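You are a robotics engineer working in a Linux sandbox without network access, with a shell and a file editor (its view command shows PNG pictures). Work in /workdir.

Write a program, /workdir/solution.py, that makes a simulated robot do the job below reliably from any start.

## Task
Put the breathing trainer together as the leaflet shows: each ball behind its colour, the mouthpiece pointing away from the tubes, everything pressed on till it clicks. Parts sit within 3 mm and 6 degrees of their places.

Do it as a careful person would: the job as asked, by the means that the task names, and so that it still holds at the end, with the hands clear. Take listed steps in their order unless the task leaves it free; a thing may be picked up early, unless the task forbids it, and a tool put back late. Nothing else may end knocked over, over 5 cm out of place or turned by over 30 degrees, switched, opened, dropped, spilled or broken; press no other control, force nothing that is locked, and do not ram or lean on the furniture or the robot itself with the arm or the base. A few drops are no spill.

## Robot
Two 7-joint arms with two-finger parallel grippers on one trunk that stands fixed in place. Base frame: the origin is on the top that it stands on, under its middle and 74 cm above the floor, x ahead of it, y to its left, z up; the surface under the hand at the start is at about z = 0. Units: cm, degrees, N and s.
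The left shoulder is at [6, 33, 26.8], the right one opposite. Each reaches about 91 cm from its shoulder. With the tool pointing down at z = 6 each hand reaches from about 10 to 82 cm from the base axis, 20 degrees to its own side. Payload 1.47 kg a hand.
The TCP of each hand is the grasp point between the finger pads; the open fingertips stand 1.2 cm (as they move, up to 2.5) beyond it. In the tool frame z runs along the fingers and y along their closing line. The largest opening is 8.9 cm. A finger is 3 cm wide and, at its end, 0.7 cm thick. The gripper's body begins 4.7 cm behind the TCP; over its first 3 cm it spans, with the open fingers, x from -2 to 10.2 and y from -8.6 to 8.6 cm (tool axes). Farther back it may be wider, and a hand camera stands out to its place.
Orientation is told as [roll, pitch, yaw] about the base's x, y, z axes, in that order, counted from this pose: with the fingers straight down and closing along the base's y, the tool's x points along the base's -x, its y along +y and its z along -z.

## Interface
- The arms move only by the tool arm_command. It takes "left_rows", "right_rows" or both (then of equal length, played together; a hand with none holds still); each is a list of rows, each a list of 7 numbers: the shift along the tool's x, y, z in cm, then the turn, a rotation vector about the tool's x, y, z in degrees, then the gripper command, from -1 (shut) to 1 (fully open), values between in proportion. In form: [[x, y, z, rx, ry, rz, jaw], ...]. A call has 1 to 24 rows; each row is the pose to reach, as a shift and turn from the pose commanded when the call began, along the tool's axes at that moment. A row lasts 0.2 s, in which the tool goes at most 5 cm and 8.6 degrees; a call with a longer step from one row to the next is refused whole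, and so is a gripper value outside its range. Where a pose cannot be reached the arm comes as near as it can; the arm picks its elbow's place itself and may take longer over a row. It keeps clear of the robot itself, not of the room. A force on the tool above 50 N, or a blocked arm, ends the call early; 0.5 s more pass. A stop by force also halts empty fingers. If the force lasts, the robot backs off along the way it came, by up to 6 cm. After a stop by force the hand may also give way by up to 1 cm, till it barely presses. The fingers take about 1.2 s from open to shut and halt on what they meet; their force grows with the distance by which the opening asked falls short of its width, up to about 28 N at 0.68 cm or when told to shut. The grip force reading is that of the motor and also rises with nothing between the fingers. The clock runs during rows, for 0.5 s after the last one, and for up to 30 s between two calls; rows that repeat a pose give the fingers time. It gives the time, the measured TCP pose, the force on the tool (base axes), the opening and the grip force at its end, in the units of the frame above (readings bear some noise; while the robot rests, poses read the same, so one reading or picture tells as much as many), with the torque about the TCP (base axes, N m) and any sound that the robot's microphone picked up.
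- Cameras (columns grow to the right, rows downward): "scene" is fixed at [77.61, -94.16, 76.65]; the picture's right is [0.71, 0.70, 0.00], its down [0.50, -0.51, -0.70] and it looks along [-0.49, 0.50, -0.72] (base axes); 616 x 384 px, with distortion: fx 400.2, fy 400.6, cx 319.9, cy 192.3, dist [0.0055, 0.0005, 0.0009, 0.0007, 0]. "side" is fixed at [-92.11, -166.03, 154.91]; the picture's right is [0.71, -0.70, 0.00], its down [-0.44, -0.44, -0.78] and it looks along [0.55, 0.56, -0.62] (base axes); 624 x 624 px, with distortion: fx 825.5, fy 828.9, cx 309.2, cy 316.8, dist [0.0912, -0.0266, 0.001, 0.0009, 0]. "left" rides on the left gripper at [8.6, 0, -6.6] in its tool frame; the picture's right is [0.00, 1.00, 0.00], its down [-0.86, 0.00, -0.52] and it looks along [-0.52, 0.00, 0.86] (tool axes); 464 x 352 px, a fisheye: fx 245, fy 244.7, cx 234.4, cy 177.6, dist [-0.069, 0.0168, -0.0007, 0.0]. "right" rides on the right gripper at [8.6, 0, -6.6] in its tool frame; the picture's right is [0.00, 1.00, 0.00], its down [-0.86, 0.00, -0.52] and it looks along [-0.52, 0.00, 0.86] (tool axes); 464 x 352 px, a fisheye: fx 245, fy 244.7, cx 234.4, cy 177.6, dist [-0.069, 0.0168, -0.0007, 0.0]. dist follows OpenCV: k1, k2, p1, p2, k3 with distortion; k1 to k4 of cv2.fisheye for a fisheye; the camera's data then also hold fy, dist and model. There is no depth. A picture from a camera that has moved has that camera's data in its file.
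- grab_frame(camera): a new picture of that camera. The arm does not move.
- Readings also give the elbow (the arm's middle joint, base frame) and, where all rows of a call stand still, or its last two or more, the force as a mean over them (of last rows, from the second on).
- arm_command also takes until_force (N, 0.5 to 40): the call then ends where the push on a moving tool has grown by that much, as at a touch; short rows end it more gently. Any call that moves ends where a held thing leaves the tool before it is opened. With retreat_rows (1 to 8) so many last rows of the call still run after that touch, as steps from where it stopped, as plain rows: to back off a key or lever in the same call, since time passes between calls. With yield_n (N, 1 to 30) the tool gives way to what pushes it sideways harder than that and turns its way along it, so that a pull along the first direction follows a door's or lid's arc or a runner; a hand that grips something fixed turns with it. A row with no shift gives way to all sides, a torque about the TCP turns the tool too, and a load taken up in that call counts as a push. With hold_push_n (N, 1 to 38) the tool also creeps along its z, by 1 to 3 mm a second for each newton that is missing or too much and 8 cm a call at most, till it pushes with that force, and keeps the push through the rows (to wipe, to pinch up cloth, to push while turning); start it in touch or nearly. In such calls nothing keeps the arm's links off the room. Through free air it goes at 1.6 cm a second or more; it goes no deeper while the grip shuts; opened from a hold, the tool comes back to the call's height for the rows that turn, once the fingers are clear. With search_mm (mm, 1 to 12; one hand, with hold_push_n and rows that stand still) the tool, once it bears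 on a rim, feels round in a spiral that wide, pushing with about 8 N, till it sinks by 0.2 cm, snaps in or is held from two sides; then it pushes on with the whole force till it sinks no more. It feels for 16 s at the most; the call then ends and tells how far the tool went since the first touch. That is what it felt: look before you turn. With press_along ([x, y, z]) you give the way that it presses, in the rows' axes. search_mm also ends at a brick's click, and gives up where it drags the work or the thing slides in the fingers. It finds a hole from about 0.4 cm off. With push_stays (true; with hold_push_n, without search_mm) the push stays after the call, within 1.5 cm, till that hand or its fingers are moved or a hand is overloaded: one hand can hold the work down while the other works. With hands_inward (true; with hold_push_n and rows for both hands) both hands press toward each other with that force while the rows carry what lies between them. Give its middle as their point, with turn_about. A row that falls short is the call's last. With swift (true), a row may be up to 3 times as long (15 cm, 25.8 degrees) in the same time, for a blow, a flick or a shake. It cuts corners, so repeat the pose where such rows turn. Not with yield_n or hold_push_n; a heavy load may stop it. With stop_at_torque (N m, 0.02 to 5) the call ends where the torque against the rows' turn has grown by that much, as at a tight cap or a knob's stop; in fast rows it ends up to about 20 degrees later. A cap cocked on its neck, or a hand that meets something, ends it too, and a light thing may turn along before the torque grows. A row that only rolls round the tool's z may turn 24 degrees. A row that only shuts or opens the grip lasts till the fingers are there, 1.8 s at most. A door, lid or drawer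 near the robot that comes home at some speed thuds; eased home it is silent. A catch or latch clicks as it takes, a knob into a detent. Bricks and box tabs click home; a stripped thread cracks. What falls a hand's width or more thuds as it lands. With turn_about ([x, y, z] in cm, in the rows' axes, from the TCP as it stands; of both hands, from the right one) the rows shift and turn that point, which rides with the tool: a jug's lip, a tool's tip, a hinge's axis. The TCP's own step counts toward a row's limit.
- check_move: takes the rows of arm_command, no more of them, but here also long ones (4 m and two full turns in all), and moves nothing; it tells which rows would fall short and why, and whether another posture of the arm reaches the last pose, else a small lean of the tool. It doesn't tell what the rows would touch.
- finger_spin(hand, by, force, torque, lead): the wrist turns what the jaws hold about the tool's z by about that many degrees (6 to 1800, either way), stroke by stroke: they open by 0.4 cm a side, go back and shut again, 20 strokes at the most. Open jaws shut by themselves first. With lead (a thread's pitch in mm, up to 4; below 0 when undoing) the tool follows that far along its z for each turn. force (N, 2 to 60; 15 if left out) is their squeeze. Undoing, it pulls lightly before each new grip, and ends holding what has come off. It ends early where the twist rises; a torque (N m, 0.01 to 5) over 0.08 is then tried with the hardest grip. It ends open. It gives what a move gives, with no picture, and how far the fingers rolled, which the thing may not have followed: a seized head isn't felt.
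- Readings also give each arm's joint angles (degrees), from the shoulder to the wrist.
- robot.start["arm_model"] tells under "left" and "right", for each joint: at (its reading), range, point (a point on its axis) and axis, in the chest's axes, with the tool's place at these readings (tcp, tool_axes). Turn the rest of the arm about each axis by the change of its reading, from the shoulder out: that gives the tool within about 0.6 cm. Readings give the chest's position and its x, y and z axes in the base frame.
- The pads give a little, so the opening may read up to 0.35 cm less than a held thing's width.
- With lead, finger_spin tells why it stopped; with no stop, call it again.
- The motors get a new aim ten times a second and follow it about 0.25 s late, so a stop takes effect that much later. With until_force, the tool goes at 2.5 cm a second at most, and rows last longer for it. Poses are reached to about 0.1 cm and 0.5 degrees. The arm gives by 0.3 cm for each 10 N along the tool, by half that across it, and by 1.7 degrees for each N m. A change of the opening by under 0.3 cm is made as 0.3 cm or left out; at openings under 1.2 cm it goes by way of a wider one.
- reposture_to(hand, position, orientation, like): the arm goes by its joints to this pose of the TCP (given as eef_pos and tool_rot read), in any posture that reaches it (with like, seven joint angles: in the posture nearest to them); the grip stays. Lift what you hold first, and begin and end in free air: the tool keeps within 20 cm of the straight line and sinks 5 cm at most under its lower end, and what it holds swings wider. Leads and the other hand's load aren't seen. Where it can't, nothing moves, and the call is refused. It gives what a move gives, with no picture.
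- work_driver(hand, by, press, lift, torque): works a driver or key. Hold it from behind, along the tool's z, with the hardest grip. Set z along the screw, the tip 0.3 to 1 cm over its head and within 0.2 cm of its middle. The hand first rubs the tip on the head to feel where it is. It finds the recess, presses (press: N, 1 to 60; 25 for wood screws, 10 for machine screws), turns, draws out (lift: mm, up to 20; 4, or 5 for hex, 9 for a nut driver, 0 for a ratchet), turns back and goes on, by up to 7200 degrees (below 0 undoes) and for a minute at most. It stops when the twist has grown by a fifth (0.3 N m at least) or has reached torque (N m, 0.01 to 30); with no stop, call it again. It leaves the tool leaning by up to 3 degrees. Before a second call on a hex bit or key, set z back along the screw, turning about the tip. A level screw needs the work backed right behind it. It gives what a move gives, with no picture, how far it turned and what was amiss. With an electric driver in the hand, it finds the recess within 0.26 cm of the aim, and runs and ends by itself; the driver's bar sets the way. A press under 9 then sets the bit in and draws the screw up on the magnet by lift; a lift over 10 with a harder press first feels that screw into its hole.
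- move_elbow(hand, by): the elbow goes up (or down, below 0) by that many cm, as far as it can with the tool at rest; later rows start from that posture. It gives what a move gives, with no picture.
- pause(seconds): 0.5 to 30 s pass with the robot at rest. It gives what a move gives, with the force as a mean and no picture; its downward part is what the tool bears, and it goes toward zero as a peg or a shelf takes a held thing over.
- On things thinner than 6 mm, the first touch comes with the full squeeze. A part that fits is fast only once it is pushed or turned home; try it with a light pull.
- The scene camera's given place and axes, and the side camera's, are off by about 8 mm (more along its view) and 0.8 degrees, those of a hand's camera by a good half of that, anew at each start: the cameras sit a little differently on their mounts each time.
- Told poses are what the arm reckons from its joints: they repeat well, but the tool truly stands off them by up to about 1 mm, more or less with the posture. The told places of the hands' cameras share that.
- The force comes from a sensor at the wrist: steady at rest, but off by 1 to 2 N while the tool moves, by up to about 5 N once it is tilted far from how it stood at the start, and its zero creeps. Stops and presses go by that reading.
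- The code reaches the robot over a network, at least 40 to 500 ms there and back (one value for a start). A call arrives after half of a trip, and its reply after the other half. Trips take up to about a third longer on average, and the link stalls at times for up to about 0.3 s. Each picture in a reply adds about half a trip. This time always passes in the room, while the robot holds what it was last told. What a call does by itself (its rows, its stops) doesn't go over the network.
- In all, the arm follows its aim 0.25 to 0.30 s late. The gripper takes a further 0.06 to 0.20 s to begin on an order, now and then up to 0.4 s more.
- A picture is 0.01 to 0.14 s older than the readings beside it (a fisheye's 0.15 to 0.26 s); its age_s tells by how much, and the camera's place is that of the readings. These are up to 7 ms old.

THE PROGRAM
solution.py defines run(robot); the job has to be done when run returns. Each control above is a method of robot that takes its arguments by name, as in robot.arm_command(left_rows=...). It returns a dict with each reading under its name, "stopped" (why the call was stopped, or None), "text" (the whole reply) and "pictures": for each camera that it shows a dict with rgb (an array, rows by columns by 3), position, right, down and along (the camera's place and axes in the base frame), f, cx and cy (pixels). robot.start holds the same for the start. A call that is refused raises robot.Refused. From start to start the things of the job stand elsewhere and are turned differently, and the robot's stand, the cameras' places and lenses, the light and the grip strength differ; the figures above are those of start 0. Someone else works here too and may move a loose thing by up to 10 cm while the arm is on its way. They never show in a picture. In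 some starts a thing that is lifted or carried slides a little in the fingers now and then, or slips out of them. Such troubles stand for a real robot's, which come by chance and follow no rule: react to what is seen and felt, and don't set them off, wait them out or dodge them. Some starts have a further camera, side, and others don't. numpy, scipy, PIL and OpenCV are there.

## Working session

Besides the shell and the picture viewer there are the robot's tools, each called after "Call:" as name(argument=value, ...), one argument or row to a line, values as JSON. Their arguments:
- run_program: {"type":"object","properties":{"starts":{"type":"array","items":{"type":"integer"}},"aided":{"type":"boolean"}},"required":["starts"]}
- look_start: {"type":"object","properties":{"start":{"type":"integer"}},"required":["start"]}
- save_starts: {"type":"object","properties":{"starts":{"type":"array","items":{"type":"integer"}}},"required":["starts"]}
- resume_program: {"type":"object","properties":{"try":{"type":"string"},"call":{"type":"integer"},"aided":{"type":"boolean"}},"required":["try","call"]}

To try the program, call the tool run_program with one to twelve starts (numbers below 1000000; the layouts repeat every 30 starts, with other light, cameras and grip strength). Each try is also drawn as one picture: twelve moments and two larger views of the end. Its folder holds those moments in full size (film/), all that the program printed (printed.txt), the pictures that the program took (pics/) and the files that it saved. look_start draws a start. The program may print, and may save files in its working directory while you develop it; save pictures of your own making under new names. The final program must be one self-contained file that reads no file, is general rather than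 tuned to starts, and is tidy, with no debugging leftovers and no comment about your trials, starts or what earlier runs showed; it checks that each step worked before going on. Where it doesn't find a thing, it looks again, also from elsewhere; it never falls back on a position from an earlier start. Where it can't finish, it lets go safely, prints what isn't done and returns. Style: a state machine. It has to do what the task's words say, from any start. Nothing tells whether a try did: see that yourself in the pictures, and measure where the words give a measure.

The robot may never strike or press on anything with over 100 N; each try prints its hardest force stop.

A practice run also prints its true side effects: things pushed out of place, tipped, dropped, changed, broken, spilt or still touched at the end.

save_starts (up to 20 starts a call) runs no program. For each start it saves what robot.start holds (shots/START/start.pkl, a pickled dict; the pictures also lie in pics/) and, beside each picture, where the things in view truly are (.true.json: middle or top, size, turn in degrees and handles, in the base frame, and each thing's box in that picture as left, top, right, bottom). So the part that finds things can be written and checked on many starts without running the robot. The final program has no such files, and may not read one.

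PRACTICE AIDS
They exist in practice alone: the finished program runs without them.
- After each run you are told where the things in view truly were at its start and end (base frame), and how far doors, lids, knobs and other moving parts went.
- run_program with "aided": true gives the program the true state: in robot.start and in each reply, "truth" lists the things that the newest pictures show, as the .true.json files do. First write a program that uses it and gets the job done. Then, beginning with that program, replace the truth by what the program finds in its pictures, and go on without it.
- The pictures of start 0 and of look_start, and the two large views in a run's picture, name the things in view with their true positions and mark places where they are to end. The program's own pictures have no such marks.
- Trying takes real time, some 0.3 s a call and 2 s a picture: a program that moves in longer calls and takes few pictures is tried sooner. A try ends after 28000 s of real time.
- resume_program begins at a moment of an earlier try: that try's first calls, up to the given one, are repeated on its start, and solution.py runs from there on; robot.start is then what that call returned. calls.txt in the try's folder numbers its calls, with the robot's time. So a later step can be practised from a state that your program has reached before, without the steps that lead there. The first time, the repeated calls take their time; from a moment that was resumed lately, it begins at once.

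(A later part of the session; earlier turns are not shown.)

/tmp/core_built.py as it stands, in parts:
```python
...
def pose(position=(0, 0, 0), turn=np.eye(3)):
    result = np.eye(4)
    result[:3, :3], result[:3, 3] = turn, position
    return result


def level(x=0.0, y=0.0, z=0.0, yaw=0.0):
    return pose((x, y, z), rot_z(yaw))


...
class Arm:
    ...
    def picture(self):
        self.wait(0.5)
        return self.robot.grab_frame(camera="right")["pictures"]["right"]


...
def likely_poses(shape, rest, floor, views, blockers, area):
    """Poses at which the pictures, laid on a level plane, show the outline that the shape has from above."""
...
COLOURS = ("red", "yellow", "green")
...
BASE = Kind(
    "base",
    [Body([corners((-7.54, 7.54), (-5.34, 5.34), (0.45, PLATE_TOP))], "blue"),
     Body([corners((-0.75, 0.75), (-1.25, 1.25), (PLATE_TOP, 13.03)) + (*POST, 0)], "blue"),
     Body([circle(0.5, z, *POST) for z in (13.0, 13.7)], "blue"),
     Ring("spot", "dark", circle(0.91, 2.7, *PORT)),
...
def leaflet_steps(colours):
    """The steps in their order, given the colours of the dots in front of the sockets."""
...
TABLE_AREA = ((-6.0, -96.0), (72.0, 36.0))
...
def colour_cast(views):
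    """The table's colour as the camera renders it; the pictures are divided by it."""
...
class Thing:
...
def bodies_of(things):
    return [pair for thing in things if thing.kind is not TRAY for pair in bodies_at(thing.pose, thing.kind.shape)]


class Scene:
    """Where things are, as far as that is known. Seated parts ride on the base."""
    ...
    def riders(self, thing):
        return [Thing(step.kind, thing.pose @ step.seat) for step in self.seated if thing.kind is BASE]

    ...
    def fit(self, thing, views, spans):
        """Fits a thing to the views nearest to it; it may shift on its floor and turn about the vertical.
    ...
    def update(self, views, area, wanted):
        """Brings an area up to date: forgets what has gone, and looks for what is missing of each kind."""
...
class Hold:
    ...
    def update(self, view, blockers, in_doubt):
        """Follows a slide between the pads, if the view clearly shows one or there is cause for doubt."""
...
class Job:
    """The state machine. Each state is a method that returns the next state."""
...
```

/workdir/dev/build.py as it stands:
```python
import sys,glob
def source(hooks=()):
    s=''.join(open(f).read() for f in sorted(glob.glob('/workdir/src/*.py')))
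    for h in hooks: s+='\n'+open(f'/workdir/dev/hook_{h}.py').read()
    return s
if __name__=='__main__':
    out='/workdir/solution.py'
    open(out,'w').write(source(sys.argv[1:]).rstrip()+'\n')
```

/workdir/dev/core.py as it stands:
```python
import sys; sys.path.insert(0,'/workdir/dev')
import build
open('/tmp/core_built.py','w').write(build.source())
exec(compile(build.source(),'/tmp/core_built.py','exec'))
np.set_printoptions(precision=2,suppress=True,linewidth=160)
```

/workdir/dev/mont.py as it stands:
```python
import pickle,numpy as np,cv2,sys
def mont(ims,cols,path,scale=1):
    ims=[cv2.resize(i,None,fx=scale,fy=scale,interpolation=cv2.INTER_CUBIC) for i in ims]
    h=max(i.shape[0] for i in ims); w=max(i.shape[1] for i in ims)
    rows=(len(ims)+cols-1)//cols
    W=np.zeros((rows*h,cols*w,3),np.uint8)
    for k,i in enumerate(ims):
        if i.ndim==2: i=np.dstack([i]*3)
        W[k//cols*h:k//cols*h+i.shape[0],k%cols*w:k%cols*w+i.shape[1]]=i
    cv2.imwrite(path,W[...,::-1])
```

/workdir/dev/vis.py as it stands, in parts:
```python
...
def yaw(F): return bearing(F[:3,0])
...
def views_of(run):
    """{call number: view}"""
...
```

```bash
cd /workdir; grep -h "!! Trouble\|!! NoWay" runs/04[4-9]*/log.txt runs/05[0-8]*/log.txt | sed 's/ | call.*//' | sort | uniq -c | sort -rn | head -30; grep -l "base is not where\|base or the" runs/0[345]*/log.txt | tr '\n' ' '; cat dev/vis.py; sed -n '/^def likely_poses/,/^def /p' src/d_vision.py
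```

```text
     45    !! Trouble the tube is not where it was
     35    !! Trouble the part slipped out of the fingers
     17    !! Trouble the mouthpiece is not where it was
     11    !! Trouble the mouthpiece is nowhere to be seen
      9    !! Trouble the cover is not where it was
      5    !! Trouble the mouthpiece is not in its seat
      5    !! Trouble the base is not where it was
      5    !! Trouble a part has come loose
      3    !! Trouble the yellow ball is nowhere to be seen
      3    !! Trouble the tube is nowhere to be seen
      3    !! Trouble the hand met something on its way
      3    !! Trouble the base is nowhere to be seen
      2    !! Trouble the tube did not find its seat
      2    !! Trouble the mouthpiece did not click home
      2    !! Trouble the arm was stopped in mid-swing
      2    !! Trouble the arm fell short of a pose
      1    !! Trouble the yellow ball is not where it was
      1    !! Trouble the tube has shifted
      1    !! Trouble the red ball is not where it was
      1    !! Trouble the mouthpiece has shifted
      1    !! Trouble the hand met something on its way down
      1    !! Trouble the fingers closed to 0.0 cm, not 2.5
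      1    !! Trouble the cover did not find its seat
runs/035_start32/log.txt runs/035_start46/log.txt runs/037_start31/log.txt runs/040_start49/log.txt runs/041_start210/log.txt runs/041_start213/log.txt runs/041_start216/log.txt runs/044_start240/log.txt runs/048_start265/log.txt runs/050_start266/log.txt runs/050_start274/log.txt runs/056_start293/log.txt runs/059_start322/log.txt from core import *
import pickle,glob
from mont import mont
def load(run,calib=True):
    L=pickle.load(open(f'/workdir/runs/{run}/log.pkl','rb'))
    for e in L:
        if 'tool' not in e: e['tool']=pose(e['p'],e['R'])
    lens=Lens.__new__(Lens); lens.mount=CAMERA.copy(); lens.offset=np.eye(4)
    V=[View(e['pic'],lens,e['gap']) for e in L]
    for v,e in zip(V,L): v.tag=e['tag']; v.truth=e['truth']; v.gap=e['gap']
    px=np.vstack([v.picture['rgb'][v.usable>0][::20] for v in V])+1.
    c=px/px.mean(1,keepdims=True); lens.cast=np.median(c,0)
    for k in range(3): lens.cast=np.median(c[norm(c-lens.cast,axis=1)<.06],0)
    return V,lens
def true(v,name): return [t for t in v.truth if t['name']==name]
def draw(v,items,scale=3,crop=None,blockers=()):
    im=(v.picture['rgb']/v.lens.cast).clip(0,255).astype(np.uint8); im=cv2.resize(im,None,fx=scale,fy=scale,interpolation=cv2.INTER_CUBIC); P=[]
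    for shape,F in items:
        for piece in shape:
            if not piece.channel: continue
            pts,px,n=edge_samples(piece,shape,F,v,list(blockers))
            if not len(px): continue
            o=edge_offsets(v,piece,px,n,3); P.append(px)
            for u,d in zip(px,o): cv2.circle(im,tuple(((u+.5)*scale-.5).round().astype(int)),1,(0,255,0) if abs(d)<1 else (255,0,255) if d==d else (255,0,0),-1)
    if crop and P:
        P=np.vstack(P); c=((P.min(0)+P.max(0))/2*scale).astype(int); x=np.clip(c[0]-crop//2,0,im.shape[1]-crop); y=np.clip(c[1]-crop//2,0,im.shape[0]-crop); im=im[y:y+crop,x:x+crop]
    return im
def yaw(F): return bearing(F[:3,0])
FLAT=(1,1,0,0,0,10)
from scipy.spatial import cKDTree
def outline(piece,F,v):
    a,b,o=piece.edges(apply(inv(F),v.camera[:3,3]))
    if not len(a): return None
    n=np.maximum(2,(norm(b-a,axis=1)/.15).astype(int)); i=np.repeat(np.arange(len(a)),n); t=np.concatenate([(np.arange(k)+.5)/k for k in n])
    P=a[i]+(b-a)[i]*t[:,None]; h,ah,ou=v.pixels(apply(F,[P,P+.01*unit((b-a)[i]),P+.01*o[i]]))
    N=unit((ah-h)[:,::-1]*(1,-1)); N*=np.where(((ou-h)*N).sum(1)<0,-1,1)[:,None]
    return h,N
def tune(fn,p,free,groups,iters=4,spans=(6,4,3,2),sig=.3,bias=False):
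    if bias:
        f0=fn; free=list(free)+[len(p)]; p=list(p)+[0.]
        def fn(p):
            S=f0(p[:-1])
            for s in S: s.bias=p[-1]*isinstance(s,Body)
            return S
    """groups: dicts with views,pose,freedom,calib,(pivot),(blockers)"""
    p=np.array(p,float); p0=p.copy()
    for it in range(iters):
        S=fn(p); M=[]; span=spans[min(it,len(spans)-1)]
        for g in groups:
            m=[]
            for v in g['views']:
                for k,piece in enumerate(S):
                    if not piece.channel: continue
                    pts,px,n=edge_samples(piece,S,g['pose'],v,g.get('blockers',[]))
                    if len(px):
                        o=edge_offsets(v,piece,px,n,span); ok=o==o
                        if ok.any(): m.append((v,k,(px+n*o[:,None])[ok]))
            M.append(m)
        def moved(g,d):
            pv=g.get('pivot',pose(g['pose'][:3,3])); return pv@small_move(d[:6])@inv(pv)@g['pose']
        def res(S,g,m,d):
            lens=g['views'][0].lens; o=lens.offset; lens.offset=o@small_move(d[6:]); F=moved(g,d); r=[]
            for v,k,u in m:
                h,N=outline(S[k],F,v); j=cKDTree(h).query(u)[1]; r.append(((h[j]-u)*N[j]).sum(1)+getattr(S[k],'bias',0))
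            lens.offset=o; return np.concatenate(r)
        z=np.zeros(12); nf=len(free); H=np.zeros((nf+12*len(groups),)*2); b=np.zeros(len(H)); R=[]
        SS=[fn(p+.02*np.eye(len(p))[k]*(20 if abs(p[k])>11.9 and k==5 else 1)) for k in free]; sc=np.array([(20 if abs(p[k])>11.9 and k==5 else 1) for k in free])
        for gi,(g,m) in enumerate(zip(groups,M)):
            r=res(S,g,m,z); R.append(r); sp=np.r_[g['freedom'],np.ones(6)*.4*g.get('calib',0)]
            J=[(res(s,g,m,z)-r)/.02 for s in SS]+[(res(S,g,m,.02*np.eye(12)[k])-r)/.02 if sp[k] else 0*r for k in range(12)]
            J=np.array(J).T; w=1/(1+(4*r/span)**2); ix=np.r_[np.arange(nf),nf+12*gi+np.arange(12)]
            H[np.ix_(ix,ix)]+=J.T*w@J; b[ix]+=J.T*w@r; H[ix[nf:],ix[nf:]]+=1/np.maximum(sp,1e-3)**2
        H[np.arange(nf),np.arange(nf)]+=1/sig**2
        d=-np.linalg.solve(H,b); p[free]+=d[:nf]*sc
        for gi,g in enumerate(groups):
            x=d[nf+12*gi:nf+12*gi+12]; g['pose']=moved(g,x); l=g['views'][0].lens; l.offset=l.offset@small_move(x[6:])
        R=np.concatenate(R)
        if it==iters-1: print(it,len(R),'med|r| %.3f'%np.median(abs(R)),p)
    return p
def calls(run):
    f=open(f'/workdir/runs/{run}/calls.pkl','rb'); C=[]
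    while True:
        try: C.append(pickle.load(f))
        except EOFError: return C
def views_of(run):
    """{call number: view}"""
    C=calls(run); lens=Lens(C[0]); txt=open(f'/workdir/runs/{run}/log.txt').read()
    m=re.search(r'lens \[(.*?)\] \[(.*?)\]',txt)
    if m: lens.offset=small_move(np.array(m[1].split(),float)); lens.cast=np.array(m[2].split(),float)
    V={}; gap=8.9
    for n,c in enumerate(C[1:],1):
        if isinstance(c[2],str): continue
        gap=c[2].get('right_finger_gap',gap)
        if c[0]=='grab_frame':
            v=V[n]=View(c[2]['pictures']['right'],lens,gap); v.truth=c[2].get('truth'); v.gap=gap; v.n=n; v.run=run
    return V
def likely_poses(shape, rest, floor, views, blockers, area):
    """Poses at which the pictures, laid on a level plane, show the outline that the shape has from above."""
    piece = shape[0]
    eye = apply(inv(rest.pose), 100 * UP)
    edges = [edge_points(other, shape, eye, 0.003) for other in shape if other.channel == piece.channel]
    points, _, outward = (np.vstack(arrays) for arrays in zip(*edges))
    chosen = np.linspace(0, len(points) - 1, min(len(points), 24)).astype(int)
    points, outward = apply(rest.pose, points[chosen]), unit(outward[chosen] @ rest.pose[:2, :3].T)
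    depths = (0, -0.3, 0.3) if piece.ridge else (-0.6, 1.2)
    grid = Grid(*area, 0.12 if piece.ridge else 0.35)
    stencil = np.array([points[:, :2] + depth * outward for depth in depths])
    yaws = np.arange(0, rest.period, 10 if rest.period == 180 else 20) if rest.period else [0]
    scores, weights = np.zeros((len(yaws), *grid.x.shape)), 0.03
    for view in views:
        image = view.channel_without(piece.channel, blockers)
        image, weight = grid.project(view, image, floor + np.median(points[:, 2]))
        if weight.max() > 0.05:
            weights = weights + weight
            for layer, yaw in zip(scores, yaws):
                inner, *outers = stencil @ rot_z(yaw)[:2, :2].T
                layer += weight * grid.contrast(image, inner, outers, 2 * CHANNELS[piece.channel].step)
    turns = (0, 180) if rest.period == 180 else (0,)
    return [level(x, y, floor, yaws[layer] + turn) @ rest.pose
            for x, y, layer in grid.peaks(scores / weights, 6 if piece.ridge else 4, 0.25) for turn in turns]
```

```bash
cd /workdir; for r in 035_start32 035_start46 037_start31 040_start49 041_start210 041_start213 041_start216 044_start240 048_start265 050_start266 050_start274 056_start293; do f=runs/$r/log.txt; n=$(grep -n -m1 "base is not where\|base or the" $f | cut -d: -f1); echo "$r seats_before=$(head -$n $f | grep -c '^PRESS_ON\|^DROP_IN') state=$(head -$n $f | grep '^[A-Z]' | tail -1 | cut -d' ' -f1-3) | $(tail -n +$n $f | grep -m2 'spot base' | cut -c1-90 | tr '\n' ' ')"; done; cat > dev/t_rebase.py <<'E'
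from vis import *
import sys
run=sys.argv[1]; V=views_of(run); ns=[n for n in V if int(sys.argv[2])<=n<=int(sys.argv[3])]; vs=[V[n] for n in ns]
lens=vs[0].lens; lens.cast=colour_cast(vs)
sc=Scene(); sc.stands=[]; sc.seated=leaflet_steps(COLOURS)[:int(sys.argv[4])]
print(ns)
for g in likely_poses(BASE.shape,BASE.rests[0],0,vs,[],TABLE_AREA):
    f=sc.fit(Thing(BASE,g),vs,(6,4,2)); print(g[:2,3],round(yaw(g)),'->',f.pose[:2,3],round(yaw(f.pose)),'%.2f'%f.score,f.seen)
g=level(29.9,-24.5,0,1); f=sc.fit(Thing(BASE,g),vs,(6,4,2)); print('true',f.pose[:2,3],round(yaw(f.pose)),'%.2f'%f.score,f.seen)
mont([v.picture['rgb'] for v in vs],3,'/tmp/m.png')
E
cd dev; python3 t_rebase.py 060_start322 5 23 8
```

```text
035_start32 seats_before=0 state=STUDY_BASE call 23 |    spot base 2 views [0.75 0.54 0.19 0.17 0.14]  ['err [0.39 0.01 -0.05] dyaw -0.1'] 
035_start46 seats_before=4 state=ALIGN call 350 | 
037_start31 seats_before=0 state=STUDY_BASE call 23 |    spot base 2 views [0.54 0.27 0.21 0.14 0.12]  []    spot base 2 views [0.46 0.30 0.19 0.17 0.13]  [] 
040_start49 seats_before=7 state=ALIGN call 197 | 
041_start210 seats_before=0 state=STUDY_BASE call 23 |    spot base 2 views [0.63 0.63 0.14 0.09 0.09]  ['at [16.19 -46.55 6.85]'] 
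041_start213 seats_before=0 state=STUDY_BASE call 23 |    spot base 2 views [0.58 0.56 0.18 0.16 0.15]  ['at [16.63 -54.90 6.85]'] 
041_start216 seats_before=0 state=ALIGN call 91 |    spot base 2 views [0.99 0.98 0.24 0.22 0.15]  ['at [33.42 -45.94 6.85]'] 
044_start240 seats_before=0 state=STUDY_BASE call 23 |    spot base 2 views [0.26 0.10 0.09 0.08 0.07]  []    spot base 2 views [0.24 0.15 0.11 0.11 0.08]  [] 
048_start265 seats_before=0 state=ALIGN call 91 |    spot base 2 views [0.98 0.98 0.23 0.22 0.21]  ['at [20.61 -47.88 6.85]'] 
050_start266 seats_before=0 state=PICK call 51 |    spot base 2 views [0.99 0.94 0.24 0.19 0.17]  ['at [17.32 -52.92 6.85]'] 
050_start274 seats_before=0 state=STUDY_BASE call 23 |    spot base 2 views [0.71 0.70 0.15 0.14 0.13]  ['at [18.25 -44.26 6.85]'] 
056_start293 seats_before=0 state=PICK call 50 |    spot base 2 views [0.98 0.98 0.19 0.17 0.12]  ['at [40.53 -34.85 6.85]'] 
[8, 11, 14, 17, 20, 23]
[ 30.05 -25.3 ] 0 -> [ 29.53 -25.27] 1 0.71 259
[ 30.05 -25.3 ] 180 -> [ 30.36 -25.23] -179 0.17 267
[25.85 33.5 ] 0 -> [25.51 34.67] 0 0.15 294
[25.85 33.5 ] 180 -> [25.43 34.04] -180 0.44 163
[27.25 35.6 ] 90 -> [27.56 36.71] 90 0.17 251
[27.25 35.6 ] -90 -> [27.57 36.67] -90 0.15 231
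[24.45 26.5 ] 0 -> [25.49 26.59] 3 0.03 317
[24.45 26.5 ] 180 -> [25.01 25.96] 179 0.04 204
true [ 29.53 -25.26] 1 0.71 244
```

```bash
cd /workdir; cat > dev/hook_assume.py <<'E'
# practice only: resumes with the first steps taken as done
SEATED=8
_study=Job.study_base; _prep=Job.prepare; _fs=fit_shape
def prepare_and_assume(s):
    s.scene.seated=leaflet_steps(COLOURS)[:SEATED]; return _prep(s)
def study_and_assume(s):
    globals()['fit_shape']=lambda *a,**k:_fs(*a,blockers=bodies_of(s.scene.riders(s.base)),**k) if k.get('calibrate') else _fs(*a,**k)
    try: r=_study(s)
    finally: globals()['fit_shape']=_fs
    s.scene.seated=s.steps[:SEATED]; return r
Job.study_base=study_and_assume; Job.prepare=prepare_and_assume
_run=run
def run(robot):
    if 'right' not in robot.start.get('pictures',{}):
        r=robot.pause(seconds=1); robot.start.update(r); robot.start['pictures']=robot.grab_frame(camera='right')['pictures']
    _run(robot)
E
grep -n "^def fit_shape" src/d_vision.py; python3 dev/build.py log assume
```

```text
236:def fit_shape(shape, guess, views, freedom, blockers=(), spans=(8, 4, 2), pivot=None, calibrate=False):
```

Call:
resume_program(
  try="058_start322",
  call=659,
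)

```text
start 322: the program ran to its end; ended at 1482 s after 194 calls; force stops 0; side effects: none; picture: runs/061_start322/film.png
truly, at the start (base frame, cm): trainer base middle [31.6, -23.4, 6.9], turned -99.0 degrees; red ball middle [10.2, -8.6, 1.7], turned 169.0 degrees; yellow ball middle [8.3, 3.9, 1.7], turned -67.0 degrees; green ball middle [10.9, -1.2, 1.7], turned -174.0 degrees; clear tube middle [18.2, 5.7, 6.4], turned -174.0 degrees; clear tube middle [18.8, -0.3, 6.4], turned -174.0 degrees; clear tube middle [19.5, -6.3, 6.4], turned -174.0 degrees; trainer cover middle [35.2, -43.0, 0.9], turned 102.0 degrees; air filter middle [18.5, -15.5, 1.9], turned 174.0 degrees; mouthpiece middle [19.0, -49.6, 1.2], turned -156.0 degrees; leaflet middle [52.1, -32.4, 13.3], turned -90.0 degrees; filter holder middle [22.0, -39.0, 0.5], turned -90.0 degrees; blue lead middle [33.5, 14.7, 0.2]; peg drainer middle [14.9, -0.7, 1.0], turned -84.0 degrees; blue plug middle [18.7, 12.4, 0.6], turned -90.0 degrees; red lead middle [33.4, 23.7, 0.2]
truly, at the end (base frame, cm): trainer base middle [30.0, -24.6, 6.9], turned 1.0 degrees; red ball middle [25.0, -22.2, 2.7], turned 20.0 degrees; yellow ball middle [28.8, -22.1, 2.7], turned 8.0 degrees; green ball middle [32.6, -22.0, 2.7], turned 164.0 degrees; clear tube middle [32.6, -22.2, 7.4], turned -178.0 degrees; clear tube middle [28.8, -22.2, 7.4], turned 135.0 degrees; clear tube middle [25.0, -22.3, 7.4], turned 43.0 degrees; trainer cover middle [29.9, -22.2, 13.4], turned 2.0 degrees; air filter middle [34.8, -27.5, 3.5], turned -33.0 degrees; mouthpiece middle [34.9, -28.6, 6.0], turned 2.0 degrees; leaflet middle [52.3, -32.4, 13.3], turned -90.0 degrees; filter holder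 middle [22.0, -39.0, 0.5], turned -90.0 degrees; peg drainer middle [14.9, -0.8, 1.0], turned -84.0 degrees
All steps are made. The last look could not confirm: green ball.
```

```bash
cd /workdir; grep "plan\|closed\|!!\|inseat\|SLID" runs/061_start322/log.txt | cut -c1-150; sed -i 's/^SEATED=8/SEATED=0/' dev/hook_assume.py; python3 dev/build.py log
```

```text
   plan ('mouthpiece', False, 'lean 0>2 cost 40.6', '[29.99 -58.34 3.08]', '[30.00 -51.00 3.08]')
   closed 2.48 27.9 [-0.1, 0.1, -0.3]
   plan ('mouthpiece', False, 'lean 11>43 cost 36.8', '[30.00 -51.00 3.08]', '[30.62 -49.93 2.91]')
   closed 4.56 27.3 [-1.0, 0.2, 0.1]
   plan ('mouthpiece', False, 'lean 0>54 cost 26.7', '[30.62 -49.93 2.91]', '[34.16 -45.99 1.38]')
   closed 4.56 26.9 [-0.7, 0.2, 0.4]
   plan ('mouthpiece', False, 'lean 40>54 cost 14.7', '[34.16 -45.99 1.38]', '[33.00 -45.00 0.00]')
   closed 4.52 27.2 [-0.7, 0.5, -0.8]
   plan ('mouthpiece', True, 'lean 0>0 cost 1.6', '[33.00 -45.00 0.00]', '[34.79 -27.48 4.40]')
   closed 2.48 27.5 [-0.7, 0.3, -0.2]
   hold (36, 0.3) 0.35/105 saw [0.02 0.00 0.06 -0.04 1.19 -0.91] SLID [0.03 0.00 0.03 0.05 -8.00 -0.72] gap 2.48 at [34.98 -28.62 6.38] n 179
   inseat tube behind the red dot True 0.83/36 [0.19 0.03 0.00 -0.12 -0.95 0.00] at [25.15 -22.46 7.40]
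   inseat tube behind the yellow dot True 0.97/29 [0.01 -0.25 0.01 -0.74 -0.14 0.00] at [28.87 -22.55 7.41]
   inseat tube behind the green dot True 0.83/29 [-0.11 -0.27 0.01 -1.14 1.14 0.00] at [32.67 -22.41 7.41]
   inseat red ball True [0.10 0.04] at [25.06 -22.50 2.70]
   inseat yellow ball True [0.04 0.11] at [28.86 -22.38 2.70]
   inseat green ball False [-0.02 -0.09] at [32.66 -22.25 2.70]
   inseat cover True 1.00/185 [0.02 -0.05 -0.02 -1.42 0.06 0.15] at [29.98 -22.37 13.38]
   inseat filter True 0.52/65 [-0.03 -0.01 -0.02 -0.66 1.06 0.00] at [34.94 -27.57 3.45]
   inseat mouthpiece True 0.93/140 [-0.03 -0.02 0.01 -0.58 1.12 0.75] at [34.99 -28.64 5.97]
```

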